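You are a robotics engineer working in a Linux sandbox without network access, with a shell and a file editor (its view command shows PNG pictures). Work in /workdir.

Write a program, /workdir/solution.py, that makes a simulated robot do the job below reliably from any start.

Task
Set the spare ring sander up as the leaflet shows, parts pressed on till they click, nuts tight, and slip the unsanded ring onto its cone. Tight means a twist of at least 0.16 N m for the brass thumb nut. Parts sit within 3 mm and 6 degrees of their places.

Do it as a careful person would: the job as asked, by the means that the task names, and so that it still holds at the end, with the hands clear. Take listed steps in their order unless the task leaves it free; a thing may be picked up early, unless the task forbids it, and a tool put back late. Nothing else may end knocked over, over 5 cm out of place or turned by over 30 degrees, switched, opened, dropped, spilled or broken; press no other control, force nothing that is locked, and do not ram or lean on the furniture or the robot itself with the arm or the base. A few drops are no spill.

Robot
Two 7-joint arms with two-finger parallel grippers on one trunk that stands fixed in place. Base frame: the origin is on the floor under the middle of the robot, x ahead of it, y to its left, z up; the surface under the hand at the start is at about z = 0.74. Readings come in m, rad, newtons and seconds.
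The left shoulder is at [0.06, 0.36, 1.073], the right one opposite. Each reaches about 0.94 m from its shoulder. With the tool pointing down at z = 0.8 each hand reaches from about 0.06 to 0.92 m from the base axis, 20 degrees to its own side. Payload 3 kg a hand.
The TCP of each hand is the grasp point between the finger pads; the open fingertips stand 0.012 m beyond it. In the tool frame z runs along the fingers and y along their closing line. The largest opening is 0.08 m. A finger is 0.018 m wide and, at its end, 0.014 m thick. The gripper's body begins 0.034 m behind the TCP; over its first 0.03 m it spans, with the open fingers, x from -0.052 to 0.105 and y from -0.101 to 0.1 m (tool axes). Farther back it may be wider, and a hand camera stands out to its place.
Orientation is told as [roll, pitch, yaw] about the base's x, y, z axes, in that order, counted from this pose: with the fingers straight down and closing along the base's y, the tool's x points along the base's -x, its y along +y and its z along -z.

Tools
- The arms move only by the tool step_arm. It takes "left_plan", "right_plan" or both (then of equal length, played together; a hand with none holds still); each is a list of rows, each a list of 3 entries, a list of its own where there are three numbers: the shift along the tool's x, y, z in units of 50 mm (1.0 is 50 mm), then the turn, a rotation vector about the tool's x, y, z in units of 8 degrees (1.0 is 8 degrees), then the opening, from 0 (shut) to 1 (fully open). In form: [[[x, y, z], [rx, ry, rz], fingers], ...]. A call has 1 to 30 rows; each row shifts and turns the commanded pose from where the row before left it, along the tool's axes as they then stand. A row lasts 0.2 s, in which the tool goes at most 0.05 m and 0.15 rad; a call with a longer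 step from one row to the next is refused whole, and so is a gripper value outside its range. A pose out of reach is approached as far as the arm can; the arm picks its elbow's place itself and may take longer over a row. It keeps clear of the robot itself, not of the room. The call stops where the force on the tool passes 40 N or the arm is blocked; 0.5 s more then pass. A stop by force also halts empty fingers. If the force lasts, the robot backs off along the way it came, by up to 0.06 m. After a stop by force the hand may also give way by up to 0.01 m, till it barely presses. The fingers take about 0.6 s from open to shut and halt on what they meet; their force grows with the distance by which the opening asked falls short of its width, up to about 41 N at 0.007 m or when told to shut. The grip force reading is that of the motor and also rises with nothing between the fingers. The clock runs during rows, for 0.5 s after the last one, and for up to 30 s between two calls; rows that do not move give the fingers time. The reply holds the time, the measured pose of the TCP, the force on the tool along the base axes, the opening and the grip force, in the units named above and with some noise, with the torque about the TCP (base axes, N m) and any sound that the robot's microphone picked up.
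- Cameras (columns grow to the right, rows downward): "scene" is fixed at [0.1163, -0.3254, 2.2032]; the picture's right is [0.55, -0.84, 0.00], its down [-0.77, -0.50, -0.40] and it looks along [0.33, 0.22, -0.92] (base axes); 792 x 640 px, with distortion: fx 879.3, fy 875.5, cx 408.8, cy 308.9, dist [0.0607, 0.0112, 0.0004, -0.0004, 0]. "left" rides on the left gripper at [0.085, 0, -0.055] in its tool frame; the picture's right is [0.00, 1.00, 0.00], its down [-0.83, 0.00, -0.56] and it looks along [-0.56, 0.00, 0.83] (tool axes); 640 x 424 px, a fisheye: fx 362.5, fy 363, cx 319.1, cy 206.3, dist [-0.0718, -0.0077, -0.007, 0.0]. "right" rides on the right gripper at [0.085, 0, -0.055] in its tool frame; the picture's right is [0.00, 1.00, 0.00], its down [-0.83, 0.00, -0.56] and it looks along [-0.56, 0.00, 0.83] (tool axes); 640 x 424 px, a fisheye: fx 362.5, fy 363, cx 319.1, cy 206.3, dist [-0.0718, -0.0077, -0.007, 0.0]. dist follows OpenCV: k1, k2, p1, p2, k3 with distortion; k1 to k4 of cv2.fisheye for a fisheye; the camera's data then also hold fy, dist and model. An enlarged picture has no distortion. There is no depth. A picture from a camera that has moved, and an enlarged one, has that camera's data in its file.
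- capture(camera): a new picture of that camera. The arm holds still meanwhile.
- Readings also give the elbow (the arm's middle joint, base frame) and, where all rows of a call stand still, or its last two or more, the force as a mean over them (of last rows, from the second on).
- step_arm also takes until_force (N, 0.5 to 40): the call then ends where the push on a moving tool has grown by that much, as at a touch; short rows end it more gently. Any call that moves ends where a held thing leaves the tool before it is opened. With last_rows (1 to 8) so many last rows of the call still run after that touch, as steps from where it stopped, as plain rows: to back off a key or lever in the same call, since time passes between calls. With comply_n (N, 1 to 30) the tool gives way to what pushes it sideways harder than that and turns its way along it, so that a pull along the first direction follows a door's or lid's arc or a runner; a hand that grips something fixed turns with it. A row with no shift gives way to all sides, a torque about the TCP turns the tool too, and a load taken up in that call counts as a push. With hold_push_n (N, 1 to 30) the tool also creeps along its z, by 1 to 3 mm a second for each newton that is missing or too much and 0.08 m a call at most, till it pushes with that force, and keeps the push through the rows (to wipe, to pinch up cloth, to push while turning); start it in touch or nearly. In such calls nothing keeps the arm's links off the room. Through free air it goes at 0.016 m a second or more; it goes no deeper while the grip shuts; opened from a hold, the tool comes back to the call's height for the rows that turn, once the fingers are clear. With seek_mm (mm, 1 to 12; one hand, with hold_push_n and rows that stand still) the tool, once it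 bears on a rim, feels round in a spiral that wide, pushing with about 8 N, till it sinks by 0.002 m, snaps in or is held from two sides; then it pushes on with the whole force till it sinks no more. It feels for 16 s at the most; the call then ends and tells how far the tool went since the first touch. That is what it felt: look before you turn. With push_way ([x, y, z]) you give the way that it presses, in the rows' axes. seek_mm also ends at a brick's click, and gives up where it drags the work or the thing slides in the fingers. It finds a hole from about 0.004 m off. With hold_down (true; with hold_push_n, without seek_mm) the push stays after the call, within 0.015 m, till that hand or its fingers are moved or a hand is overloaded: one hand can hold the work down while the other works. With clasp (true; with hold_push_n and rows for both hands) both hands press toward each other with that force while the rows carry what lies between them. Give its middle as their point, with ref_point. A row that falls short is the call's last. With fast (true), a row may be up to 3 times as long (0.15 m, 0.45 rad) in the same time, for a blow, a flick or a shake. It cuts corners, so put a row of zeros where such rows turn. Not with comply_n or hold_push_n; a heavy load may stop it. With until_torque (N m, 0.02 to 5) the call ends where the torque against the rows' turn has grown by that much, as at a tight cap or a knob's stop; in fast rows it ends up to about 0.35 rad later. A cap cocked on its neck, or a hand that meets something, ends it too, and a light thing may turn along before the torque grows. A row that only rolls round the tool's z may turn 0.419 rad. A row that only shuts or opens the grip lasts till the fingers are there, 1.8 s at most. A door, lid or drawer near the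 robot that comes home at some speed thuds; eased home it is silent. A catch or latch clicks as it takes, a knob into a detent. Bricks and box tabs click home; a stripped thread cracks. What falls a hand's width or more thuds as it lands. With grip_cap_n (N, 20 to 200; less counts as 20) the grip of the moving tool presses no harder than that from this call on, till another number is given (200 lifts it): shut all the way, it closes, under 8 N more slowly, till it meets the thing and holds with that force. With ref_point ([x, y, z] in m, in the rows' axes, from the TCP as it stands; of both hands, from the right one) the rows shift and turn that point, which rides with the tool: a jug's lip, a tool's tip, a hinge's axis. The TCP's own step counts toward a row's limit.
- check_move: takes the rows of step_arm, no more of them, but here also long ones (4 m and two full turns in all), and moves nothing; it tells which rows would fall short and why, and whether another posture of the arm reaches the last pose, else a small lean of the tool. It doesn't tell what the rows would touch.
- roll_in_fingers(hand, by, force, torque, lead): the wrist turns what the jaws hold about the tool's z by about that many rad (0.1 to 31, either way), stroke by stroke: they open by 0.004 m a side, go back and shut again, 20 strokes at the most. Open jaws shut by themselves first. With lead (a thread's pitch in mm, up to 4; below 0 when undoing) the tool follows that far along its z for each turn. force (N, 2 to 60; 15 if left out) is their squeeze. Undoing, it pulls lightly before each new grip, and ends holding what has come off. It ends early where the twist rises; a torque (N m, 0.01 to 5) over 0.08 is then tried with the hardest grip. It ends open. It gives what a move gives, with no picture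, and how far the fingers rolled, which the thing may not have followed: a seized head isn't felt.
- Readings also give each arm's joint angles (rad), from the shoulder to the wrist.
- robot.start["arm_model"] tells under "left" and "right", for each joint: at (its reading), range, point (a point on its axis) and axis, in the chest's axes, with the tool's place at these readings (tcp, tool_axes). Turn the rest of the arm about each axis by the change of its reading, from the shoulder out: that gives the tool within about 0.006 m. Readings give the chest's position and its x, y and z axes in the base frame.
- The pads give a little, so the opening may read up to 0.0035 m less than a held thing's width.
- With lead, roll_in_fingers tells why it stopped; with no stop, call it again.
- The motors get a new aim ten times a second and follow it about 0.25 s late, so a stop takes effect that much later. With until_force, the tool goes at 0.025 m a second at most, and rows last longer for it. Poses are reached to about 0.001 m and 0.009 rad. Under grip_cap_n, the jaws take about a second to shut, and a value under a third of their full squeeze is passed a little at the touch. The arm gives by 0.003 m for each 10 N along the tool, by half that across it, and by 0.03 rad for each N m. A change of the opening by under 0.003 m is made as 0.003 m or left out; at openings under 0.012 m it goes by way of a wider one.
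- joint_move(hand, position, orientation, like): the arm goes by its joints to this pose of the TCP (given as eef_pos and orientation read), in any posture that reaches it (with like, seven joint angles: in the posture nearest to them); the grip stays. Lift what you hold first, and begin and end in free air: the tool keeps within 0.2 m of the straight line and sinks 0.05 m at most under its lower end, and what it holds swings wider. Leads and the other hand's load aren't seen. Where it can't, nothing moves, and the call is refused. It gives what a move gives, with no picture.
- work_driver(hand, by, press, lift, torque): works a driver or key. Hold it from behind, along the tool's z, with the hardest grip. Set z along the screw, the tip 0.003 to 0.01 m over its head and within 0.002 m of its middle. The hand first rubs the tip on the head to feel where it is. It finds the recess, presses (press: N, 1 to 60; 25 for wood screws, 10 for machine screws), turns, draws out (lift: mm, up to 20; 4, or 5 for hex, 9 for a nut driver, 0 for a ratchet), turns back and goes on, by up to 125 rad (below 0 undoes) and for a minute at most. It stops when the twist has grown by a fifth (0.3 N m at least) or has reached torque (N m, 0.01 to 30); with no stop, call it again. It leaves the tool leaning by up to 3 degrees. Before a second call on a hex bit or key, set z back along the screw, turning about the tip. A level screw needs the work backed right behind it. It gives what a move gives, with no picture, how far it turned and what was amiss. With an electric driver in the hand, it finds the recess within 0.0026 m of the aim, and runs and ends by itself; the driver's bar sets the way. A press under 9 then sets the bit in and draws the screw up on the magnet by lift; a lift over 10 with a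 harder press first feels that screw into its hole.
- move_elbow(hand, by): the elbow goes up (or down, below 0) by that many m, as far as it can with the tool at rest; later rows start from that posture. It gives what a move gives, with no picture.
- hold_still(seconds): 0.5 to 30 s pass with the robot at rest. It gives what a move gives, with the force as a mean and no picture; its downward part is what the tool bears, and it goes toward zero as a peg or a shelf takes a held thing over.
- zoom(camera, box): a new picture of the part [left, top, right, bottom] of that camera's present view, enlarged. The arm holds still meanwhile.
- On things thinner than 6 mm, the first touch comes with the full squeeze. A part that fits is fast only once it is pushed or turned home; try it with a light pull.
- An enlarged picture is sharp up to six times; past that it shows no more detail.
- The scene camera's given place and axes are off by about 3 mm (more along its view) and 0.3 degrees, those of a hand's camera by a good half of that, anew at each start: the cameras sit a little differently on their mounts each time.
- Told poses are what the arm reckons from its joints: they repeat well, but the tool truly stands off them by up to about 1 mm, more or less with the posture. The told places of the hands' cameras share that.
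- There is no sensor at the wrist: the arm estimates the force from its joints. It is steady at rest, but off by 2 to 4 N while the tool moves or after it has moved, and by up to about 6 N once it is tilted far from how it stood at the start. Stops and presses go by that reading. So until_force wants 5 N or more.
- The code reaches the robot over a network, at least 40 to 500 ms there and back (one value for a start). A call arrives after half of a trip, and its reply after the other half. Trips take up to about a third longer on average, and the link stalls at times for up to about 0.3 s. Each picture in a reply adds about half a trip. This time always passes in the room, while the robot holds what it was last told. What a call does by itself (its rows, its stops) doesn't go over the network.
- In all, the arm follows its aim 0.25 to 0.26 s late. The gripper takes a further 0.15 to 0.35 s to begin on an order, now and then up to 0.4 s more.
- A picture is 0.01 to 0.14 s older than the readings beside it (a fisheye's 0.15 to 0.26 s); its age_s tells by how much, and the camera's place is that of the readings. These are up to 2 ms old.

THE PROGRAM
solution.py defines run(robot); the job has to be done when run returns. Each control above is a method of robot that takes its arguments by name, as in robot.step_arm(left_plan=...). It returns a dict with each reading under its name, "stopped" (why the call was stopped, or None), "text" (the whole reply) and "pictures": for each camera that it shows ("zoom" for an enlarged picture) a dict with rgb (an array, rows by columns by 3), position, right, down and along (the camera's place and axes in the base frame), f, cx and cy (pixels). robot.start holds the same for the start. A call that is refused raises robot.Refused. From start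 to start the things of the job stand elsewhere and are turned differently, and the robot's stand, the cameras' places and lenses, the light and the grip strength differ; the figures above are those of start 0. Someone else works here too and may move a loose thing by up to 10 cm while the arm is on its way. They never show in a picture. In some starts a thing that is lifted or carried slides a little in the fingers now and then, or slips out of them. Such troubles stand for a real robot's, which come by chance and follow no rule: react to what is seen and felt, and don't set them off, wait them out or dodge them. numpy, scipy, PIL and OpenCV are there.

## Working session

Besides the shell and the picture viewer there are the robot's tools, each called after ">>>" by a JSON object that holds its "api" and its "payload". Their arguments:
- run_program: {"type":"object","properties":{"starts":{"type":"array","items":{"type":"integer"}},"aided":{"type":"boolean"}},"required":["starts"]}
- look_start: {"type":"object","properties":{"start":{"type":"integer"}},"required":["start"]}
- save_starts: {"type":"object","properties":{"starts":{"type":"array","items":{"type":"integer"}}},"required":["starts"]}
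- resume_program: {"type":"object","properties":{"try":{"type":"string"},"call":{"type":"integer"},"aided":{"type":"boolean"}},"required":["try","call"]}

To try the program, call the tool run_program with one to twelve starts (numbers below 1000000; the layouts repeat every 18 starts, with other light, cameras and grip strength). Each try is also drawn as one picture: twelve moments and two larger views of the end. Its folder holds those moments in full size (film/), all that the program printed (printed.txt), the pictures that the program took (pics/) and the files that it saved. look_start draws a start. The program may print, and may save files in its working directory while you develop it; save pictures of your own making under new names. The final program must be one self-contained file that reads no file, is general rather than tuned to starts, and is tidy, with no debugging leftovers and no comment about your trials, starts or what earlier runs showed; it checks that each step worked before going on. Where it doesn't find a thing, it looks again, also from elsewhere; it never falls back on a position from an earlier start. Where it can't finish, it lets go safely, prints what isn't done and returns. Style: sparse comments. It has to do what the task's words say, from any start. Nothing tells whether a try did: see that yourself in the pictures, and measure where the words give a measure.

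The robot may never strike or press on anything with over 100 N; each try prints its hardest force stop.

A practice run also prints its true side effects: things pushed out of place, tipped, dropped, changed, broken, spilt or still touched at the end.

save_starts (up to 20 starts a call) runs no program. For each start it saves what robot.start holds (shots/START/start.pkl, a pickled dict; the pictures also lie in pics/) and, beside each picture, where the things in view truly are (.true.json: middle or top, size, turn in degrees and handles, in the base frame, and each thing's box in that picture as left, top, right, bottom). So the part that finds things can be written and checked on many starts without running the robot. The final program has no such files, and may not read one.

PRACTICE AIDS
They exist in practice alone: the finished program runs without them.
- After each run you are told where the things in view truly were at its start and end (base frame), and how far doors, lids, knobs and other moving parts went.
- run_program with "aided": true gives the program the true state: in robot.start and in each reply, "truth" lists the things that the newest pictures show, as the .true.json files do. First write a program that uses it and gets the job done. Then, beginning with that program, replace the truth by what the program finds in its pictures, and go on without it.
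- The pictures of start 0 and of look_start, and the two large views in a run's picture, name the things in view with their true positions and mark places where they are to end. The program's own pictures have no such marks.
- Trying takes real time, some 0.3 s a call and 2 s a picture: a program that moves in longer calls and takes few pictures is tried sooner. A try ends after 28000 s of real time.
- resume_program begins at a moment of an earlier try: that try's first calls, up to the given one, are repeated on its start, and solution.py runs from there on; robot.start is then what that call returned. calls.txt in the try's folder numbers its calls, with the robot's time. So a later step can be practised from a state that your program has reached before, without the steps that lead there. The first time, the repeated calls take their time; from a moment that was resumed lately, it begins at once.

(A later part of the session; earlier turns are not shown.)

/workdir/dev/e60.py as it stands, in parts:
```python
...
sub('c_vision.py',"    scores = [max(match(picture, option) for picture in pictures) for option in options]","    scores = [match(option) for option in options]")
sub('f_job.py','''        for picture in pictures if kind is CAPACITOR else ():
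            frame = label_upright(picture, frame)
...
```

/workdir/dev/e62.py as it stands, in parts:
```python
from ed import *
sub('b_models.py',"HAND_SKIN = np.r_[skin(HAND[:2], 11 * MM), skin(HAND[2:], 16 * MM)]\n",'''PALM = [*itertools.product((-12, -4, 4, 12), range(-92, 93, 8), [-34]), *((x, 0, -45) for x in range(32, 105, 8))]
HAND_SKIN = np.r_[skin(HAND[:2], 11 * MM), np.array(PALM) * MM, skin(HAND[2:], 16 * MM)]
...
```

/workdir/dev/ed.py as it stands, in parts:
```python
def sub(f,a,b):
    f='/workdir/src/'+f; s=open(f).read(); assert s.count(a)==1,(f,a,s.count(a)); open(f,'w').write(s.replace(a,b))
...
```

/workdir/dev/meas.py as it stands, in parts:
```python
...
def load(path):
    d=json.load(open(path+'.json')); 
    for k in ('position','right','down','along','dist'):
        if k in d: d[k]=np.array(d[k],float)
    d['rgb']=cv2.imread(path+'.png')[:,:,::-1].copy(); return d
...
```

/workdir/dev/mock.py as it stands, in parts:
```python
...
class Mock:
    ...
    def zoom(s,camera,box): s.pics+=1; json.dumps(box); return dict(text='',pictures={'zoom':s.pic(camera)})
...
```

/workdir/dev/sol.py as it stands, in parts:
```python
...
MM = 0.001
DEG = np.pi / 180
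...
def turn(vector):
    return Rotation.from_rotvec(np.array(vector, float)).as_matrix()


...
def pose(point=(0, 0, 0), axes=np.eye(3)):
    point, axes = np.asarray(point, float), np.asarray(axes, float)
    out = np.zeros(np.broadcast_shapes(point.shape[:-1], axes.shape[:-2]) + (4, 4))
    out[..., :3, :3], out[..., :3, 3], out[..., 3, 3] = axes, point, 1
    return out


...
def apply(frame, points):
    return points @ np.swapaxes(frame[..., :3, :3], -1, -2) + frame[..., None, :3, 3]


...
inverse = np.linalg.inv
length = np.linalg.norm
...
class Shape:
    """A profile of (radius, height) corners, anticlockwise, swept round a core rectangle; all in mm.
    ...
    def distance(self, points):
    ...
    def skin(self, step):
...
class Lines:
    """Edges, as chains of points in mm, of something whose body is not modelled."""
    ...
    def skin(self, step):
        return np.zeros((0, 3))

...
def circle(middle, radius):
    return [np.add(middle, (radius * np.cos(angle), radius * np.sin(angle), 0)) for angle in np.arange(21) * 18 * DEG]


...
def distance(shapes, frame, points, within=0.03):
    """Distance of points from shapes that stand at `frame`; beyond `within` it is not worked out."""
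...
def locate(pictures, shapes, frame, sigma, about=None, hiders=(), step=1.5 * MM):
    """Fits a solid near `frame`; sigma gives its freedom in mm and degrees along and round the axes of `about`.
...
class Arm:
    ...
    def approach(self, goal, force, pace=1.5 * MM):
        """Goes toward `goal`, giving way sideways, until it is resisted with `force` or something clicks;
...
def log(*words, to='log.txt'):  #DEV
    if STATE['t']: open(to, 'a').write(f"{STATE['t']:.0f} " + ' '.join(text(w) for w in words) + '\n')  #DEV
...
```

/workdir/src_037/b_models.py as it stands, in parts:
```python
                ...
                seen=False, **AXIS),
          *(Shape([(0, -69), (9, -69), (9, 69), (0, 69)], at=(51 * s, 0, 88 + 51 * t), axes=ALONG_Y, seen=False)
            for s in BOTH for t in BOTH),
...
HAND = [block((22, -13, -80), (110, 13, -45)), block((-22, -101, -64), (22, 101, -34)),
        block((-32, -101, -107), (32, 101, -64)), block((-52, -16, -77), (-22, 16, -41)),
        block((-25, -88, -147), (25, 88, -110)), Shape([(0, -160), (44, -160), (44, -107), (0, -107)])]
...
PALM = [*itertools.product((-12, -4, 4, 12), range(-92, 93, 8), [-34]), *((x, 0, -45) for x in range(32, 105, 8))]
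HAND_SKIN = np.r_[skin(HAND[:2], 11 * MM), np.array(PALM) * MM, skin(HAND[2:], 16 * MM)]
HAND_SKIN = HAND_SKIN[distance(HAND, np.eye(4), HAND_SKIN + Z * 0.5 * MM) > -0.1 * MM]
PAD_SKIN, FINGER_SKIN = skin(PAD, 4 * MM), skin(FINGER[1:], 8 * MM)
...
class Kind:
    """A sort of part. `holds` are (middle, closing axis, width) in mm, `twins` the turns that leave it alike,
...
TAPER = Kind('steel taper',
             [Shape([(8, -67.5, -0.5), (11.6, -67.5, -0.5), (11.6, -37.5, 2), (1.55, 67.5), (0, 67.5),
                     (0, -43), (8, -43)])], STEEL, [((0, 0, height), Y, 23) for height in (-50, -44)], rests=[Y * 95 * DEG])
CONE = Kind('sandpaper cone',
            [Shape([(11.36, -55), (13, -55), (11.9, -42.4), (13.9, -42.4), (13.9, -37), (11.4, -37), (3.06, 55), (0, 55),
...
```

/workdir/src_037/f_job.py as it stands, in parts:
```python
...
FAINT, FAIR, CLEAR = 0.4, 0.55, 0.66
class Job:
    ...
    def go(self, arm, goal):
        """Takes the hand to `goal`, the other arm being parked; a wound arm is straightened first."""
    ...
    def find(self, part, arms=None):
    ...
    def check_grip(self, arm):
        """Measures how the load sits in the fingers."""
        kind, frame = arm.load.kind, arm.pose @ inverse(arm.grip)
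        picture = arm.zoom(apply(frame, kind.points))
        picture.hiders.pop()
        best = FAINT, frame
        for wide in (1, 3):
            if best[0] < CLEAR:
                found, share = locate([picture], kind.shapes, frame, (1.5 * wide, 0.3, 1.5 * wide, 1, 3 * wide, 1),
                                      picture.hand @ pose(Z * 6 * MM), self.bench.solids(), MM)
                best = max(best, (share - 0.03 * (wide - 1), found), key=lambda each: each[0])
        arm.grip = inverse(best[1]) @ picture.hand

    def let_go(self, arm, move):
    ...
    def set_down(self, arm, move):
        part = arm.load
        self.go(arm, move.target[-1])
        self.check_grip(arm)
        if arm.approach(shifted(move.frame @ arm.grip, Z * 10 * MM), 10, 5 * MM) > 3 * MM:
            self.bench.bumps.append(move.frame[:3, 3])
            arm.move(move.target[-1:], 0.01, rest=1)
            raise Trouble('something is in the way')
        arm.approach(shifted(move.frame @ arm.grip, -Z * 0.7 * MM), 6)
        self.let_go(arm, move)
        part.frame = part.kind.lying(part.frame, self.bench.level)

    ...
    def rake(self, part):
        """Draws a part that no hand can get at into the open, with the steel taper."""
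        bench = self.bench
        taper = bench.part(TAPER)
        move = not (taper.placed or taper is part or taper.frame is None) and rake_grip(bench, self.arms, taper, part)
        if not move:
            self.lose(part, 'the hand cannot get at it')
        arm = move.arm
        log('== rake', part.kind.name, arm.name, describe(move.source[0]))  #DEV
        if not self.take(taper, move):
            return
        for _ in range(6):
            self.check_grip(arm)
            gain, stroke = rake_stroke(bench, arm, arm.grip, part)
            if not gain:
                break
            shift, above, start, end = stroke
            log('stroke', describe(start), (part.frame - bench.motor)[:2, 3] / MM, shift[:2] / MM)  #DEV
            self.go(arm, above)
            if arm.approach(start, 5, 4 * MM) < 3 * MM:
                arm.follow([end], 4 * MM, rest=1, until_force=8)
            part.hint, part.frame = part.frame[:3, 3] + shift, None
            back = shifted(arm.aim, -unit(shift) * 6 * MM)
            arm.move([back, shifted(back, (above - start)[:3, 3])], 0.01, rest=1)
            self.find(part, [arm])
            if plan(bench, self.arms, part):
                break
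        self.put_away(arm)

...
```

```bash
cd /workdir/dev; export OMP_NUM_THREADS=1 OPENBLAS_NUM_THREADS=1; python - <<'E'
from ed import *
sub('b_models.py','Shape([(0, -69), (9, -69), (9, 69), (0, 69)]','Shape([(0, -73), (9, -73), (9, 73), (0, 73)]')
sub('b_models.py','''HAND_SKIN = np.r_[skin(HAND[:2], 11 * MM), np.array(PALM) * MM, skin(HAND[2:], 16 * MM)]''',
'''PLUG = [*itertools.product([-51], (-14, 14), (-43, -54, -65, -76))]
HAND_SKIN = np.r_[skin(HAND[:2], 11 * MM), np.array(PALM) * MM, skin(HAND[2:], 16 * MM)]''')
sub('b_models.py','''HAND_SKIN = HAND_SKIN[distance(HAND, np.eye(4), HAND_SKIN + Z * 0.5 * MM) > -0.1 * MM]''',
'''HAND_SKIN = np.r_[HAND_SKIN[distance(HAND, np.eye(4), HAND_SKIN + Z * 0.5 * MM) > -0.1 * MM], np.array(PLUG) * MM]''')
sub('b_models.py','''CONE = Kind('sandpaper cone',''','''POINTED = [*TAPER.shapes, Lines(*[circle((0, 0, 67.5), 1.5)] * 6)]  # in a fit, the tip counts several times
CONE = Kind('sandpaper cone',''')
sub('f_job.py','''        """Measures how the load sits in the fingers."""
        kind, frame = arm.load.kind, arm.pose @ inverse(arm.grip)
        picture = arm.zoom(apply(frame, kind.points))
        picture.hiders.pop()
        best = FAINT, frame
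        for wide in (1, 3):
            if best[0] < CLEAR:
                found, share = locate([picture], kind.shapes, frame, (1.5 * wide, 0.3, 1.5 * wide, 1, 3 * wide, 1),
                                      picture.hand @ pose(Z * 6 * MM), self.bench.solids(), MM)
                best = max(best, (share - 0.03 * (wide - 1), found), key=lambda each: each[0])
        arm.grip = inverse(best[1]) @ picture.hand
''','''        """Measures how the load sits in the fingers; gives how far it has slid."""
        kind, frame = arm.load.kind, arm.pose @ inverse(arm.grip)
        picture = arm.zoom(apply(frame, kind.points))
        picture.hiders.pop()
        pivot, solids, best = picture.hand @ pose(Z * 6 * MM), self.bench.solids(), (FAINT, frame)
        if kind is TAPER and arm.grip[2, 2] > 0.25:  # held as a rake it tilts easily, which only its tip shows
            for tilt in (0, -3, 3, -6, 6, -9, 9, -13):
                tilted = pivot @ pose(axes=turn(Y * tilt * DEG)) @ inverse(pivot) @ frame
                found, share = locate([picture], POINTED, tilted, (1, 0.3, 1, 1, 1.5, 1), pivot, solids, MM)
                best = max(best, (share - 0.004 * abs(tilt), found), key=lambda each: each[0])
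        else:
            for wide in (1, 3):
                if best[0] < CLEAR:
                    found, share = locate([picture], kind.shapes, frame, (1.5 * wide, 0.3, 1.5 * wide, 1, 3 * wide, 1),
                                          pivot, solids, MM)
                    best = max(best, (share - 0.03 * (wide - 1), found), key=lambda each: each[0])
        arm.grip = inverse(best[1]) @ picture.hand
        return length(apply(best[1], kind.points) - apply(frame, kind.points), axis=1).max()
''')
sub('f_job.py','''        for _ in range(6):
            self.check_grip(arm)
            gain, stroke''','''        self.check_grip(arm)
        for _ in range(8):
            gain, stroke''')
sub('f_job.py','''            self.go(arm, above)
            if arm.approach(start''','''            self.go(arm, above)
            if self.check_grip(arm) > 3.5 * MM:
                log('slid before the stroke')  #DEV
                continue
            if arm.approach(start''')
sub('f_job.py','''            self.find(part, [arm])
''','''            self.check_grip(arm)
            self.find(part, [arm])
''')
E
python build.py "KEEP_ON=False"; sed -n 22,40p mock.py | cut -c1-220;  (timeout 570 python t59.py $(seq 0 69) > /dev/null 2>&1; wc -l /tmp/t59.txt; grep -c "^1" /tmp/t59.txt; grep -c rake /tmp/t59.txt); diff <(sed 's/\[[0-9]*s\]//' /tmp/t59_before.txt | sort -k2 -n) <(sed 's/\[[0-9]*s\]//' /tmp/t59.txt | sort -k2 -n) | grep '^[<>]' | sort -k3 -n | cut -c1-130
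```

```text
1919 lines
            if g*.08>s.op[k] or not s.held(k): s.op[k]=g*.08 if g or 'grip_cap_n' not in o else s.op[k]-SPARE/2
        s.t+=.7
        return s.reply(text='heard: snap' if sys._getframe(2).f_code.co_name=='push' and RANDOM.random()<.4 else '')
    def joint_move(s,hand,position,orientation,like): s.p[hand]=pose(position,DOWN); s.t+=4; return s.reply()
    def held(s,k): return any(a.name==k and a.load for a in s.job.arms)
    def capture(s,camera): s.pics+=1; return dict(text='',pictures={camera:s.pic(camera)})
    def zoom(s,camera,box): s.pics+=1; json.dumps(box); return dict(text='',pictures={'zoom':s.pic(camera)})
    def roll_in_fingers(s,hand,**o): s.rolls+=1; s.t+=55; return s.reply('the twist rose to the torque' if s.rolls%3==0 else None)
def go(n):
    os.chdir('/tmp'); 
    for f in ('log.txt','calls.log'): open(f,'w')
    w=world(n); r=Mock(n); job=r.job=Job(r); t0=time.time()
    def loc(p,sh,f,sig,*a,**k):
        if sh is NUT.shapes and abs(f[2,3]-.954)<1e-4: f=shifted(f,-Z*.002)
        return f,.8
    sol.locate=loc; Arm.calibrate=lambda s:None
    def fm(): job.bench.place_motor(w.motor); job.bench.leaflets=list(w.leaflets); return True
    job.find_motor=fm
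    def cands(part,*a):
66 /tmp/t59.txt
62
34
< 1 53:L17 nut r1 [ 34. 187.] c 
> 1 53:L17 nut r1 [ 34. 187.] c c 
< 1 56:L2 capac r0 [38. 85.] rake2 c 
> 1 56:L2 capac r2 [117.  76.] rake2 c c c 
```

```bash
cd /workdir; ls; wc -l src/*.py; cat dev/build.py; diff -r src src_037 | head -150
```

```text
__pycache__
dev
pics
runs
shots
solution.py
src
src_013
src_014
src_016
src_019
src_026
src_029
src_032
src_034
src_037
start0
   209 src/a_core.py
   213 src/b_models.py
   319 src/c_vision.py
   224 src/d_arm.py
   380 src/e_plan.py
   530 src/f_job.py
    42 src/z_dev.py
  1917 total
"""build.py [final] [NAME=value ...] -> solution.py"""
import glob, sys, re
s=''.join(open(f).read() for f in sorted(glob.glob('/workdir/src/?_*.py')))
if 'final' in sys.argv:
    out=[]; lines=s.split('\n')
    for k,l in enumerate(lines):
        if l.endswith('#DEV'): continue
        if k and lines[k-1].endswith(':  #DEV') and lines[k-1].lstrip().startswith('if not KEEP_ON'): l=l[4:]
        out.append(l)
    s='\n'.join(out).rstrip('\n')+'\n'
else:
    s+=''.join(a+'\n' for a in sys.argv[1:] if '=' in a)
compile(s,'solution.py','exec'); open('/workdir/solution.py','w').write(s); print(len(s.split('\n')),'lines')
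diff -r src/b_models.py src_037/b_models.py
21c21
<           *(Shape([(0, -73), (9, -73), (9, 73), (0, 73)], at=(51 * s, 0, 88 + 51 * t), axes=ALONG_Y, seen=False)
---
>           *(Shape([(0, -69), (9, -69), (9, 69), (0, 69)], at=(51 * s, 0, 88 + 51 * t), axes=ALONG_Y, seen=False)
58d57
< PLUG = [*itertools.product([-51], (-14, 14), (-43, -54, -65, -76))]
60c59
< HAND_SKIN = np.r_[HAND_SKIN[distance(HAND, np.eye(4), HAND_SKIN + Z * 0.5 * MM) > -0.1 * MM], np.array(PLUG) * MM]
---
> HAND_SKIN = HAND_SKIN[distance(HAND, np.eye(4), HAND_SKIN + Z * 0.5 * MM) > -0.1 * MM]
180d178
< POINTED = [*TAPER.shapes, Lines(*[circle((0, 0, 67.5), 1.5)] * 6)]  # in a fit, the tip counts several times
diff -r src/f_job.py src_037/f_job.py
220c220
<         """Measures how the load sits in the fingers; gives how far it has slid."""
---
>         """Measures how the load sits in the fingers."""
224,235c224,229
<         pivot, solids, best = picture.hand @ pose(Z * 6 * MM), self.bench.solids(), (FAINT, frame)
<         if kind is TAPER and arm.grip[2, 2] > 0.25:  # held as a rake it tilts easily, which only its tip shows
<             for tilt in (0, -3, 3, -6, 6, -9, 9, -13):
<                 tilted = pivot @ pose(axes=turn(Y * tilt * DEG)) @ inverse(pivot) @ frame
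<                 found, share = locate([picture], POINTED, tilted, (1, 0.3, 1, 1, 1.5, 1), pivot, solids, MM)
<                 best = max(best, (share - 0.004 * abs(tilt), found), key=lambda each: each[0])
<         else:
<             for wide in (1, 3):
<                 if best[0] < CLEAR:
<                     found, share = locate([picture], kind.shapes, frame, (1.5 * wide, 0.3, 1.5 * wide, 1, 3 * wide, 1),
<                                           pivot, solids, MM)
<                     best = max(best, (share - 0.03 * (wide - 1), found), key=lambda each: each[0])
---
>         best = FAINT, frame
>         for wide in (1, 3):
>             if best[0] < CLEAR:
>                 found, share = locate([picture], kind.shapes, frame, (1.5 * wide, 0.3, 1.5 * wide, 1, 3 * wide, 1),
>                                       picture.hand @ pose(Z * 6 * MM), self.bench.solids(), MM)
>                 best = max(best, (share - 0.03 * (wide - 1), found), key=lambda each: each[0])
237d230
<         return length(apply(best[1], kind.points) - apply(frame, kind.points), axis=1).max()
351,352c344,345
<         self.check_grip(arm)
<         for _ in range(8):
---
>         for _ in range(6):
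>             self.check_grip(arm)
359,361d351
<             if self.check_grip(arm) > 3.5 * MM:
<                 log('slid before the stroke')  #DEV
<                 continue
367d356
<             self.check_grip(arm)
```

```bash
cd /workdir/dev; export OMP_NUM_THREADS=1 OPENBLAS_NUM_THREADS=1; cd /workdir && python dev/build.py "KEEP_ON=False" "LIMIT=8000"; cd dev; timeout 500 python mock.py 7 2>&1 | tail -30
```

```text
1920 lines
7 done [1, 1, 1, 1, 1, 1, 1, 1, 1, 1, 1, 1, 1, 1] sim 929 calls 277 pics 92 cpu 61
```

>>> {"api": "run_program", "payload": {"starts": [102,103,104,105,106,107,108,109,110,111,112,113]}}

```text
start 102: the program ran to its end; ended at 1210 s after 418 calls; force stops 0; side effects: none; picture: runs/038_start102/film.png
truly, at the start (base frame, m): blue dust pan middle [0.75, -0.517, 0.758], turned 129.0 degrees; unsanded ring middle [0.612, -0.38, 0.759], turned 90.0 degrees; steel flange middle [0.612, 0.12, 0.765], turned -90.0 degrees; emery drum middle [0.612, 0.305, 0.774], turned -90.0 degrees; hard felt wheel middle [0.612, 0.18, 0.772], turned -90.0 degrees; steel flange middle [0.612, 0.245, 0.765], turned -90.0 degrees; capacitor cover middle [0.73, 0.256, 0.761], turned -89.0 degrees; steel taper middle [0.612, -0.077, 0.76], turned -118.0 degrees; sandpaper cone middle [0.612, -0.23, 0.761], turned 90.0 degrees; brass clamp ring middle [0.612, -0.325, 0.762], turned -180.0 degrees; black locking collar middle [0.612, 0.055, 0.761], turned 0.0 degrees; black capacitor middle [0.7, 0.349, 0.753], turned -14.0 degrees; brass thumb nut middle [0.805, 0.193, 0.748], turned 32.0 degrees; brass thumb nut middle [0.525, 0.346, 0.748], turned -123.0 degrees
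truly, at the end (base frame, m): blue dust pan middle [0.787, -0.195, 0.758], turned 90.0 degrees; unsanded ring middle [0.787, -0.176, 0.828], turned 12.0 degrees; steel flange middle [0.787, 0.16, 0.828], turned -180.0 degrees; emery drum middle [0.787, 0.131, 0.828], turned -180.0 degrees; hard felt wheel middle [0.787, 0.148, 0.828], turned -180.0 degrees; steel flange middle [0.787, 0.116, 0.828], turned 180.0 degrees; capacitor cover middle [0.787, 0.0, 0.923], turned -90.0 degrees; steel taper middle [0.787, -0.166, 0.828], turned 0.0 degrees; sandpaper cone middle [0.787, -0.189, 0.828], turned 178.0 degrees; brass clamp ring middle [0.787, -0.156, 0.828], turned 5.0 degrees; black locking collar middle [0.787, 0.174, 0.828], turned -180.0 degrees; black capacitor middle [0.787, 0.0, 0.918], turned -92.0 degrees; brass thumb nut middle [0.787, 0.037, 0.952], turned 121.0 degrees; brass thumb nut middle [0.787, -0.037, 0.952], turned 47.0 degrees
capacitor: it is not where it was
The sander is set up and the ring is on its cone.

start 103: the program ran to its end; ended at 1349 s after 409 calls; force stops 0; side effects: none; picture: runs/038_start103/film.png
truly, at the start (base frame, m): blue dust pan middle [0.727, -0.54, 0.758], turned -100.0 degrees; unsanded ring middle [0.562, -0.43, 0.759], turned 90.0 degrees; steel flange middle [0.562, 0.07, 0.765], turned -90.0 degrees; emery drum middle [0.562, 0.255, 0.774], turned -90.0 degrees; hard felt wheel middle [0.562, 0.13, 0.772], turned -90.0 degrees; steel flange middle [0.562, 0.195, 0.765], turned -90.0 degrees; capacitor cover middle [0.849, 0.163, 0.761], turned 14.0 degrees; steel taper middle [0.562, -0.127, 0.76], turned -118.0 degrees; sandpaper cone middle [0.562, -0.28, 0.761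], turned 90.0 degrees; brass clamp ring middle [0.562, -0.375, 0.762], turned -180.0 degrees; black locking collar middle [0.562, 0.005, 0.761], turned 0.0 degrees; black capacitor middle [0.822, 0.243, 0.753], turned 38.0 degrees; brass thumb nut middle [0.841, 0.328, 0.748], turned 73.0 degrees; brass thumb nut middle [0.707, 0.076, 0.748], turned -70.0 degrees
truly, at the end (base frame, m): blue dust pan middle [0.737, -0.244, 0.758], turned -90.0 degrees; unsanded ring middle [0.737, -0.226, 0.828], turned 169.0 degrees; steel flange middle [0.737, 0.11, 0.828], turned -180.0 degrees; emery drum middle [0.737, 0.081, 0.828], turned 180.0 degrees; hard felt wheel middle [0.737, 0.098, 0.828], turned -180.0 degrees; steel flange middle [0.737, 0.066, 0.827], turned -180.0 degrees; capacitor cover middle [0.737, -0.05, 0.923], turned -90.0 degrees; steel taper middle [0.737, -0.216, 0.828], turned 180.0 degrees; sandpaper cone middle [0.737, -0.239, 0.828], turned 3.0 degrees; brass clamp ring middle [0.737, -0.206, 0.828], turned 49.0 degrees; black locking collar middle [0.737, 0.124, 0.828], turned -180.0 degrees; black capacitor middle [0.737, -0.05, 0.918], turned 90.0 degrees; brass thumb nut middle [0.737, -0.087, 0.952], turned -48.0 degrees; brass thumb nut middle [0.737, -0.013, 0.952], turned -94.0 degrees; large plain band middle [0.552, 0.524, 0.745], turned -50.0 degrees; medium plain band middle [0.554, 0.593, 0.745], turned -46.0 degrees
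The sander is set up and the ring is on its cone.

start 104: the program ran to its end; ended at 602 s after 209 calls; force stops 0; side effects: none; picture: runs/038_start104/film.png
truly, at the start (base frame, m): blue dust pan middle [0.659, -0.505, 0.758], turned 65.0 degrees; unsanded ring middle [0.562, -0.38, 0.759], turned 90.0 degrees; steel flange middle [0.562, 0.12, 0.765], turned -90.0 degrees; emery drum middle [0.562, 0.305, 0.774], turned -90.0 degrees; hard felt wheel middle [0.562, 0.18, 0.772], turned -90.0 degrees; steel flange middle [0.562, 0.245, 0.765], turned -90.0 degrees; capacitor cover middle [0.905, 0.148, 0.761], turned 108.0 degrees; steel taper middle [0.562, -0.077, 0.76], turned -118.0 degrees; sandpaper cone middle [0.562, -0.23, 0.761], turned 90.0 degrees; brass clamp ring middle [0.562, -0.325, 0.762], turned -180.0 degrees; black locking collar middle [0.562, 0.055, 0.761], turned 0.0 degrees; black capacitor middle [0.751, 0.341, 0.753], turned -118.0 degrees; brass thumb nut middle [0.781, 0.214, 0.748], turned -68.0 degrees; brass thumb nut middle [0.381, 0.192, 0.748], turned 71.0 degrees
truly, at the end (base frame, m): 
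capacitor: it slipped out of the fingers
capacitor cover: there is no free way for the hand
capacitor cover: there is no free way for the hand
capacitor cover: there is no free way for the hand
capacitor cover: there is no free way for the hand
capacitor cover: there is no free way for the hand
capacitor cover: there is no free way for the hand
capacitor cover: there is no place to lay it down
capacitor cover: there is no place to lay it down
capacitor cover: there is no place to lay it down
capacitor cover: there is no place to lay it down
capacitor cover: there is no place to lay it down
capacitor cover: there is no place to lay it down
capacitor cover: there is no place to lay it down
capacitor cover: there is no place to lay it down
capacitor cover: there is no place to lay it down
capacitor cover: there is no place to lay it down
capacitor cover: there is no place to lay it down
capacitor cover: there is no place to lay it down
capacitor cover: there is no place to lay it down
capacitor cover: there is no place to lay it down
capacitor cover: there is no place to lay it down
capacitor cover: there is no place to lay it down
capacitor cover: there is no place to lay it down
capacitor cover: there is no place to lay it down
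capacitor cover: there is no free way for the hand
capacitor cover: there is no free way for the hand
capacitor cover: there is no free way for the hand
capacitor cover: there is no free way for the hand
capacitor cover: there is no free way for the hand
Stopped: the capacitor cover could not be fitted
Not done: capacitor cover, thumb nut, thumb nut, flange, emery drum, felt wheel, flange, locking collar, dust pan, steel taper, sandpaper cone, clamp ring, unsanded ring

start 105: the program ran to its end; ended at 1218 s after 425 calls; force stops 0; side effects: none; picture: runs/038_start105/film.png
truly, at the start (base frame, m): blue dust pan middle [0.734, -0.508, 0.758], turned -80.0 degrees; unsanded ring middle [0.562, -0.38, 0.759], turned 90.0 degrees; steel flange middle [0.562, 0.12, 0.765], turned -90.0 degrees; emery drum middle [0.562, 0.305, 0.774], turned -90.0 degrees; hard felt wheel middle [0.562, 0.18, 0.772], turned -90.0 degrees; steel flange middle [0.562, 0.245, 0.765], turned -90.0 degrees; capacitor cover middle [0.754, 0.335, 0.761], turned -68.0 degrees; steel taper middle [0.562, -0.077, 0.76], turned -118.0 degrees; sandpaper cone middle [0.562, -0.23, 0.761], turned 90.0 degrees; brass clamp ring middle [0.562, -0.325, 0.762], turned -180.0 degrees; black locking collar middle [0.562, 0.055, 0.761], turned 0.0 degrees; black capacitor middle [0.508, 0.436, 0.753], turned -15.0 degrees; brass thumb nut middle [0.787, 0.202, 0.748], turned -81.0 degrees; brass thumb nut middle [0.843, 0.118, 0.748], turned 133.0 degrees; leaflet middle [0.943, -0.267, 0.873], turned -88.0 degrees
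truly, at the end (base frame, m): blue dust pan middle [0.736, -0.195, 0.758], turned -90.0 degrees; unsanded ring middle [0.737, -0.176, 0.828], turned 105.0 degrees; steel flange middle [0.737, 0.16, 0.828], turned 0.0 degrees; emery drum middle [0.737, 0.131, 0.828], turned -180.0 degrees; hard felt wheel middle [0.737, 0.148, 0.828], turned -180.0 degrees; steel flange middle [0.737, 0.116, 0.828], turned -180.0 degrees; capacitor cover middle [0.736, 0.0, 0.923], turned -90.0 degrees; steel taper middle [0.737, -0.166, 0.828], turned 0.0 degrees; sandpaper cone middle [0.737, -0.189, 0.828], turned 171.0 degrees; brass clamp ring middle [0.737, -0.156, 0.828], turned 5.0 degrees; black locking collar middle [0.737, 0.174, 0.828], turned 0.0 degrees; brass thumb nut middle [0.737, -0.037, 0.952], turned 27.0 degrees; brass thumb nut middle [0.737, 0.037, 0.952], turned 90.0 degrees; large plain band middle [0.552, 0.574, 0.745], turned -50.0 degrees
The sander is set up and the ring is on its cone.

start 106: the program ran to its end; ended at 1321 s after 458 calls; force stops 0; side effects: none; picture: runs/038_start106/film.png
truly, at the start (base frame, m): blue dust pan middle [0.712, -0.455, 0.758], turned 137.0 degrees; unsanded ring middle [0.562, -0.43, 0.759], turned 90.0 degrees; steel flange middle [0.562, 0.07, 0.765], turned -90.0 degrees; emery drum middle [0.562, 0.255, 0.774], turned -90.0 degrees; hard felt wheel middle [0.562, 0.13, 0.772], turned -90.0 degrees; steel flange middle [0.562, 0.195, 0.765], turned -90.0 degrees; capacitor cover middle [0.867, 0.352, 0.761], turned 45.0 degrees; steel taper middle [0.562, -0.127, 0.76], turned -118.0 degrees; sandpaper cone middle [0.562, -0.28, 0.761], turned 90.0 degrees; brass clamp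 ring middle [0.562, -0.375, 0.762], turned -180.0 degrees; black locking collar middle [0.562, 0.005, 0.761], turned 0.0 degrees; black capacitor middle [0.499, 0.364, 0.753], turned 119.0 degrees; brass thumb nut middle [0.635, 0.055, 0.748], turned 125.0 degrees; brass thumb nut middle [0.613, 0.406, 0.748], turned 163.0 degrees
truly, at the end (base frame, m): blue dust pan middle [0.737, -0.245, 0.758], turned 90.0 degrees; unsanded ring middle [0.737, -0.226, 0.828], turned -41.0 degrees; steel flange middle [0.737, 0.11, 0.828], turned 0.0 degrees; emery drum middle [0.737, 0.081, 0.828], turned 0.0 degrees; hard felt wheel middle [0.737, 0.098, 0.828], turned 0.0 degrees; steel flange middle [0.737, 0.066, 0.827], turned 180.0 degrees; capacitor cover middle [0.736, -0.049, 0.923], turned -90.0 degrees; steel taper middle [0.737, -0.216, 0.828], turned 178.0 degrees; sandpaper cone middle [0.737, -0.239, 0.828], turned 113.0 degrees; brass clamp ring middle [0.737, -0.206, 0.828], turned 3.0 degrees; black locking collar middle [0.737, 0.124, 0.828], turned -180.0 degrees; brass thumb nut middle [0.737, -0.087, 0.952], turned 84.0 degrees; brass thumb nut middle [0.737, -0.013, 0.952], turned 140.0 degrees; large plain band middle [0.552, 0.524, 0.745], turned -50.0 degrees; medium plain band middle [0.554, 0.593, 0.745], turned -46.0 degrees; largest beaded band middle [0.554, 0.666, 0.747], turned -111.0 degrees
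capacitor: it slipped out of the fingers
thumb nut: it slipped out of the fingers
The sander is set up and the ring is on its cone.

start 107: the program ran to its end; ended at 1359 s after 412 calls; force stops 0; side effects: none; picture: runs/038_start107/film.png
truly, at the start (base frame, m): blue dust pan middle [0.696, -0.404, 0.758], turned -92.0 degrees; unsanded ring middle [0.562, -0.43, 0.759], turned 90.0 degrees; steel flange middle [0.562, 0.07, 0.765], turned -90.0 degrees; emery drum middle [0.562, 0.255, 0.774], turned -90.0 degrees; hard felt wheel middle [0.562, 0.13, 0.772], turned -90.0 degrees; steel flange middle [0.562, 0.195, 0.765], turned -90.0 degrees; capacitor cover middle [0.717, 0.289, 0.761], turned -156.0 degrees; steel taper middle [0.562, -0.127, 0.76], turned -118.0 degrees; sandpaper cone middle [0.562, -0.28, 0.761], turned 90.0 degrees; brass clamp ring middle [0.562, -0.375, 0.762], turned -180.0 degrees; black locking collar middle [0.562, 0.005, 0.761], turned 0.0 degrees; black capacitor middle [0.432, 0.169, 0.753], turned -113.0 degrees; brass thumb nut middle [0.487, 0.107, 0.748], turned 178.0 degrees; brass thumb nut middle [0.804, 0.103, 0.748], turned 124.0 degrees; leaflet middle [0.919, -0.449, 0.873], turned -83.0 degrees
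truly, at the end (base frame, m): blue dust pan middle [0.737, -0.245, 0.758], turned -90.0 degrees; unsanded ring middle [0.737, -0.226, 0.828], turned 79.0 degrees; steel flange middle [0.737, 0.11, 0.828], turned 0.0 degrees; emery drum middle [0.737, 0.081, 0.828], turned 0.0 degrees; hard felt wheel middle [0.737, 0.098, 0.828], turned -180.0 degrees; steel flange middle [0.737, 0.066, 0.827], turned 180.0 degrees; capacitor cover middle [0.738, -0.05, 0.923], turned -90.0 degrees; steel taper middle [0.737, -0.216, 0.828], turned 178.0 degrees; sandpaper cone middle [0.737, -0.239, 0.828], turned 178.0 degrees; brass clamp ring middle [0.737, -0.206, 0.828], turned 3.0 degrees; black locking collar middle [0.737, 0.124, 0.828], turned 0.0 degrees; black capacitor middle [0.737, -0.05, 0.918], turned 91.0 degrees; brass thumb nut middle [0.737, -0.087, 0.952], turned -101.0 degrees; brass thumb nut middle [0.737, -0.013, 0.952], turned 117.0 degrees; large plain band middle [0.552, 0.524, 0.745], turned -50.0 degrees; medium plain band middle [0.554, 0.593, 0.745], turned -46.0 degrees
The sander is set up and the ring is on its cone.

start 108: the program ran to its end; ended at 1134 s after 384 calls; force stops 0; side effects: none; picture: runs/038_start108/film.png
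truly, at the start (base frame, m): blue dust pan middle [0.694, -0.441, 0.758], turned -9.0 degrees; unsanded ring middle [0.562, -0.33, 0.759], turned 90.0 degrees; steel flange middle [0.562, 0.17, 0.765], turned -90.0 degrees; emery drum middle [0.562, 0.355, 0.774], turned -90.0 degrees; hard felt wheel middle [0.562, 0.23, 0.772], turned -90.0 degrees; steel flange middle [0.562, 0.295, 0.765], turned -90.0 degrees; capacitor cover middle [0.793, 0.224, 0.761], turned 61.0 degrees; steel taper middle [0.562, -0.027, 0.76], turned -118.0 degrees; sandpaper cone middle [0.562, -0.18, 0.761], turned 90.0 degrees; brass clamp ring middle [0.562, -0.275, 0.762], turned -180.0 degrees; black locking collar middle [0.562, 0.105, 0.761], turned 0.0 degrees; black capacitor middle [0.82, 0.389, 0.753], turned -22.0 degrees; brass thumb nut middle [0.723, 0.422, 0.748], turned 116.0 degrees; brass thumb nut middle [0.367, 0.169, 0.748], turned 14.0 degrees; leaflet middle [0.94, -0.25, 0.873], turned -87.0 degrees
truly, at the end (base frame, m): blue dust pan middle [0.737, -0.145, 0.758], turned 90.0 degrees; unsanded ring middle [0.737, -0.125, 0.828], turned -27.0 degrees; steel flange middle [0.737, 0.21, 0.828], turned -180.0 degrees; emery drum middle [0.737, 0.181, 0.828], turned -180.0 degrees; hard felt wheel middle [0.737, 0.198, 0.828], turned -180.0 degrees; steel flange middle [0.737, 0.166, 0.828], turned -180.0 degrees; capacitor cover middle [0.737, 0.051, 0.923], turned 90.0 degrees; steel taper middle [0.737, -0.116, 0.828], turned 178.0 degrees; sandpaper cone middle [0.737, -0.139, 0.828], turned 178.0 degrees; brass clamp ring middle [0.737, -0.106, 0.828], turned 172.0 degrees; black locking collar middle [0.737, 0.224, 0.828], turned 0.0 degrees; black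 capacitor middle [0.737, 0.05, 0.918], turned 90.0 degrees; brass thumb nut middle [0.737, 0.087, 0.952], turned 113.0 degrees; brass thumb nut middle [0.737, 0.013, 0.952], turned -121.0 degrees; large plain band middle [0.552, 0.624, 0.745], turned -50.0 degrees
The sander is set up and the ring is on its cone.

start 109: the program ran to its end; ended at 1260 s after 430 calls; force stops 0; side effects: none; picture: runs/038_start109/film.png
truly, at the start (base frame, m): blue dust pan middle [0.734, -0.635, 0.758], turned 124.0 degrees; unsanded ring middle [0.562, -0.63, 0.759], turned 90.0 degrees; steel flange middle [0.562, -0.13, 0.765], turned -90.0 degrees; emery drum middle [0.562, 0.055, 0.774], turned -90.0 degrees; hard felt wheel middle [0.562, -0.07, 0.772], turned -90.0 degrees; steel flange middle [0.562, -0.005, 0.765], turned -90.0 degrees; capacitor cover middle [0.83, -0.084, 0.761], turned 24.0 degrees; steel taper middle [0.562, -0.327, 0.76], turned -118.0 degrees; sandpaper cone middle [0.562, -0.48, 0.761], turned 90.0 degrees; brass clamp ring middle [0.562, -0.575, 0.762], turned -180.0 degrees; black locking collar middle [0.562, -0.195, 0.761], turned 0.0 degrees; black capacitor middle [0.867, 0.204, 0.753], turned 113.0 degrees; brass thumb nut middle [0.847, 0.033, 0.748], turned 73.0 degrees; brass thumb nut middle [0.414, -0.279, 0.748], turned 17.0 degrees
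truly, at the end (base frame, m): blue dust pan middle [0.737, -0.445, 0.758], turned 90.0 degrees; unsanded ring middle [0.737, -0.426, 0.828], turned -2.0 degrees; steel flange middle [0.737, -0.09, 0.827], turned 180.0 degrees; emery drum middle [0.737, -0.119, 0.827], turned -180.0 degrees; hard felt wheel middle [0.737, -0.102, 0.827], turned 180.0 degrees; steel flange middle [0.737, -0.134, 0.827], turned 180.0 degrees; capacitor cover middle [0.737, -0.249, 0.923], turned -90.0 degrees; steel taper middle [0.737, -0.416, 0.828], turned 81.0 degrees; sandpaper cone middle [0.737, -0.439, 0.828], turned 3.0 degrees; brass clamp ring middle [0.737, -0.406, 0.828], turned 32.0 degrees; black locking collar middle [0.737, -0.076, 0.828], turned -180.0 degrees; black capacitor middle [0.737, -0.25, 0.919], turned 90.0 degrees; brass thumb nut middle [0.737, -0.213, 0.952], turned 51.0 degrees; brass thumb nut middle [0.737, -0.287, 0.952], turned -56.0 degrees; largest beaded band middle [0.554, 0.466, 0.747], turned -111.0 degrees
The sander is set up and the ring is on its cone.

start 110: the program ran to its end; ended at 1636 s after 518 calls; force stops 0; side effects: none; picture: runs/038_start110/film.png
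truly, at the start (base frame, m): blue dust pan middle [0.77, -0.367, 0.758], turned 77.0 degrees; unsanded ring middle [0.612, -0.28, 0.759], turned 90.0 degrees; steel flange middle [0.612, 0.22, 0.765], turned -90.0 degrees; emery drum middle [0.612, 0.405, 0.774], turned -90.0 degrees; hard felt wheel middle [0.612, 0.28, 0.772], turned -90.0 degrees; steel flange middle [0.612, 0.345, 0.765], turned -90.0 degrees; capacitor cover middle [0.457, 0.301, 0.761], turned 73.0 degrees; steel taper middle [0.612, 0.023, 0.76], turned -118.0 degrees; sandpaper cone middle [0.612, -0.13, 0.761], turned 90.0 degrees; brass clamp ring middle [0.612, -0.225, 0.762], turned -180.0 degrees; black locking collar middle [0.612, 0.155, 0.761], turned 0.0 degrees; brass thumb nut middle [0.722, 0.213, 0.748], turned -177.0 degrees; brass thumb nut middle [0.648, 0.494, 0.748], turned 1.0 degrees
truly, at the end (base frame, m): blue dust pan middle [0.789, -0.095, 0.758], turned 90.0 degrees; unsanded ring middle [0.787, -0.075, 0.828], turned -59.0 degrees; steel flange middle [0.787, 0.26, 0.828], turned 0.0 degrees; emery drum middle [0.787, 0.231, 0.828], turned 0.0 degrees; hard felt wheel middle [0.787, 0.248, 0.828], turned 0.0 degrees; steel flange middle [0.787, 0.216, 0.828], turned -180.0 degrees; capacitor cover middle [0.788, 0.1, 0.923], turned 90.0 degrees; steel taper middle [0.787, -0.066, 0.828], turned 0.0 degrees; sandpaper cone middle [0.787, -0.089, 0.828], turned 179.0 degrees; brass clamp ring middle [0.787, -0.056, 0.828], turned 173.0 degrees; black locking collar middle [0.787, 0.274, 0.828], turned 0.0 degrees; brass thumb nut middle [0.787, 0.063, 0.952], turned 18.0 degrees; brass thumb nut middle [0.787, 0.137, 0.952], turned 0.0 degrees
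The sander is set up and the ring is on its cone.

start 111: the program ran to its end; ended at 1338 s after 446 calls; force stops 0; side effects: none; picture: runs/038_start111/film.png
truly, at the start (base frame, m): blue dust pan middle [0.747, -0.48, 0.758], turned -98.0 degrees; unsanded ring middle [0.612, -0.43, 0.759], turned 90.0 degrees; steel flange middle [0.612, 0.07, 0.765], turned -90.0 degrees; emery drum middle [0.612, 0.255, 0.774], turned -90.0 degrees; hard felt wheel middle [0.612, 0.13, 0.772], turned -90.0 degrees; steel flange middle [0.612, 0.195, 0.765], turned -90.0 degrees; capacitor cover middle [0.638, 0.372, 0.761], turned 38.0 degrees; steel taper middle [0.612, -0.127, 0.76], turned -118.0 degrees; sandpaper cone middle [0.612, -0.28, 0.761], turned 90.0 degrees; brass clamp ring middle [0.612, -0.375, 0.762], turned -180.0 degrees; black locking collar middle [0.612, 0.005, 0.761], turned 0.0 degrees; black capacitor middle [0.695, 0.138, 0.753], turned -176.0 degrees; brass thumb nut middle [0.917, 0.167, 0.748], turned 8.0 degrees; brass thumb nut middle [0.485, 0.186, 0.748], turned 68.0 degrees
truly, at the end (base frame, m): blue dust pan middle [0.787, -0.246, 0.758], turned -90.0 degrees; unsanded ring middle [0.787, -0.226, 0.828], turned -16.0 degrees; steel flange middle [0.787, 0.11, 0.828], turned -180.0 degrees; emery drum middle [0.787, 0.081, 0.828], turned 0.0 degrees; hard felt wheel middle [0.787, 0.098, 0.828], turned 0.0 degrees; steel flange middle [0.787, 0.066, 0.827], turned -180.0 degrees; capacitor cover middle [0.787, -0.049, 0.923], turned 90.0 degrees; steel taper middle [0.787, -0.216, 0.828], turned 175.0 degrees; sandpaper cone middle [0.787, -0.239, 0.828], turned 161.0 degrees; brass clamp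 ring middle [0.787, -0.206, 0.828], turned 165.0 degrees; black locking collar middle [0.787, 0.124, 0.828], turned 0.0 degrees; black capacitor middle [0.787, -0.049, 0.919], turned -89.0 degrees; brass thumb nut middle [0.787, -0.013, 0.952], turned 51.0 degrees; brass thumb nut middle [0.787, -0.087, 0.952], turned -1.0 degrees
capacitor: it slipped out of the fingers
capacitor: it slipped out of the fingers
The sander is set up and the ring is on its cone.

start 112: the program ran to its end; ended at 1189 s after 395 calls; force stops 0; side effects: none; picture: runs/038_start112/film.png
truly, at the start (base frame, m): blue dust pan middle [0.757, -0.39, 0.758], turned -5.0 degrees; unsanded ring middle [0.612, -0.43, 0.759], turned 90.0 degrees; steel flange middle [0.612, 0.07, 0.765], turned -90.0 degrees; emery drum middle [0.612, 0.255, 0.774], turned -90.0 degrees; hard felt wheel middle [0.612, 0.13, 0.772], turned -90.0 degrees; steel flange middle [0.612, 0.195, 0.765], turned -90.0 degrees; capacitor cover middle [0.811, 0.309, 0.761], turned -33.0 degrees; steel taper middle [0.612, -0.127, 0.76], turned -118.0 degrees; sandpaper cone middle [0.612, -0.28, 0.761], turned 90.0 degrees; brass clamp ring middle [0.612, -0.375, 0.762], turned -180.0 degrees; black locking collar middle [0.612, 0.005, 0.761], turned 0.0 degrees; black capacitor middle [0.6, 0.387, 0.753], turned 138.0 degrees; brass thumb nut middle [0.907, 0.151, 0.748], turned 106.0 degrees; brass thumb nut middle [0.767, 0.174, 0.748], turned 157.0 degrees
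truly, at the end (base frame, m): blue dust pan middle [0.788, -0.244, 0.758], turned 90.0 degrees; unsanded ring middle [0.787, -0.225, 0.828], turned 123.0 degrees; steel flange middle [0.787, 0.111, 0.828], turned -180.0 degrees; emery drum middle [0.787, 0.082, 0.828], turned -180.0 degrees; hard felt wheel middle [0.787, 0.099, 0.828], turned -180.0 degrees; steel flange middle [0.787, 0.067, 0.828], turned -180.0 degrees; capacitor cover middle [0.786, -0.049, 0.923], turned -90.0 degrees; steel taper middle [0.787, -0.216, 0.828], turned 176.0 degrees; sandpaper cone middle [0.787, -0.239, 0.828], turned 2.0 degrees; brass clamp ring middle [0.787, -0.206, 0.828], turned 25.0 degrees; black locking collar middle [0.787, 0.124, 0.828], turned -180.0 degrees; black capacitor middle [0.787, -0.05, 0.918], turned 89.0 degrees; brass thumb nut middle [0.787, -0.087, 0.952], turned 80.0 degrees; brass thumb nut middle [0.787, -0.013, 0.952], turned -170.0 degrees
The sander is set up and the ring is on its cone.

start 113: the program ran to its end; ended at 1636 s after 535 calls; force stops 3, the hardest at 43 N; side effects: none; picture: runs/038_start113/film.png
truly, at the start (base frame, m): blue dust pan middle [0.626, -0.516, 0.758], turned -54.0 degrees; unsanded ring middle [0.562, -0.38, 0.759], turned 90.0 degrees; steel flange middle [0.562, 0.12, 0.765], turned -90.0 degrees; emery drum middle [0.562, 0.305, 0.774], turned -90.0 degrees; hard felt wheel middle [0.562, 0.18, 0.772], turned -90.0 degrees; steel flange middle [0.562, 0.245, 0.765], turned -90.0 degrees; capacitor cover middle [0.79, 0.275, 0.761], turned 60.0 degrees; steel taper middle [0.562, -0.077, 0.76], turned -118.0 degrees; sandpaper cone middle [0.562, -0.23, 0.761], turned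 90.0 degrees; brass clamp ring middle [0.562, -0.325, 0.762], turned -180.0 degrees; black locking collar middle [0.562, 0.055, 0.761], turned 0.0 degrees; black capacitor middle [0.773, 0.436, 0.753], turned -154.0 degrees; brass thumb nut middle [0.634, 0.275, 0.748], turned 13.0 degrees; brass thumb nut middle [0.693, 0.329, 0.748], turned 163.0 degrees; leaflet middle [0.921, -0.255, 0.873], turned -92.0 degrees
truly, at the end (base frame, m): blue dust pan middle [0.737, -0.195, 0.758], turned 90.0 degrees; unsanded ring middle [0.737, -0.176, 0.827], turned 81.0 degrees; steel flange middle [0.737, 0.16, 0.828], turned -180.0 degrees; emery drum middle [0.737, 0.131, 0.828], turned -180.0 degrees; hard felt wheel middle [0.737, 0.148, 0.828], turned -180.0 degrees; steel flange middle [0.737, 0.116, 0.828], turned -180.0 degrees; capacitor cover middle [0.737, 0.001, 0.923], turned 90.0 degrees; steel taper middle [0.737, -0.166, 0.828], turned 171.0 degrees; sandpaper cone middle [0.737, -0.189, 0.828], turned 179.0 degrees; brass clamp ring middle [0.737, -0.156, 0.828], turned 5.0 degrees; black locking collar middle [0.737, 0.174, 0.828], turned -180.0 degrees; brass thumb nut middle [0.737, -0.037, 0.952], turned 130.0 degrees; brass thumb nut middle [0.737, 0.037, 0.952], turned 72.0 degrees; large plain band middle [0.552, 0.574, 0.745], turned -50.0 degrees; medium plain band middle [0.554, 0.643, 0.745], turned -46.0 degrees
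thumb nut: it slipped out of the fingers
thumb nut: it slipped out of the fingers
thumb nut: it slipped out of the fingers
thumb nut: it slipped out of the fingers
The sander is set up and the ring is on its cone.
```

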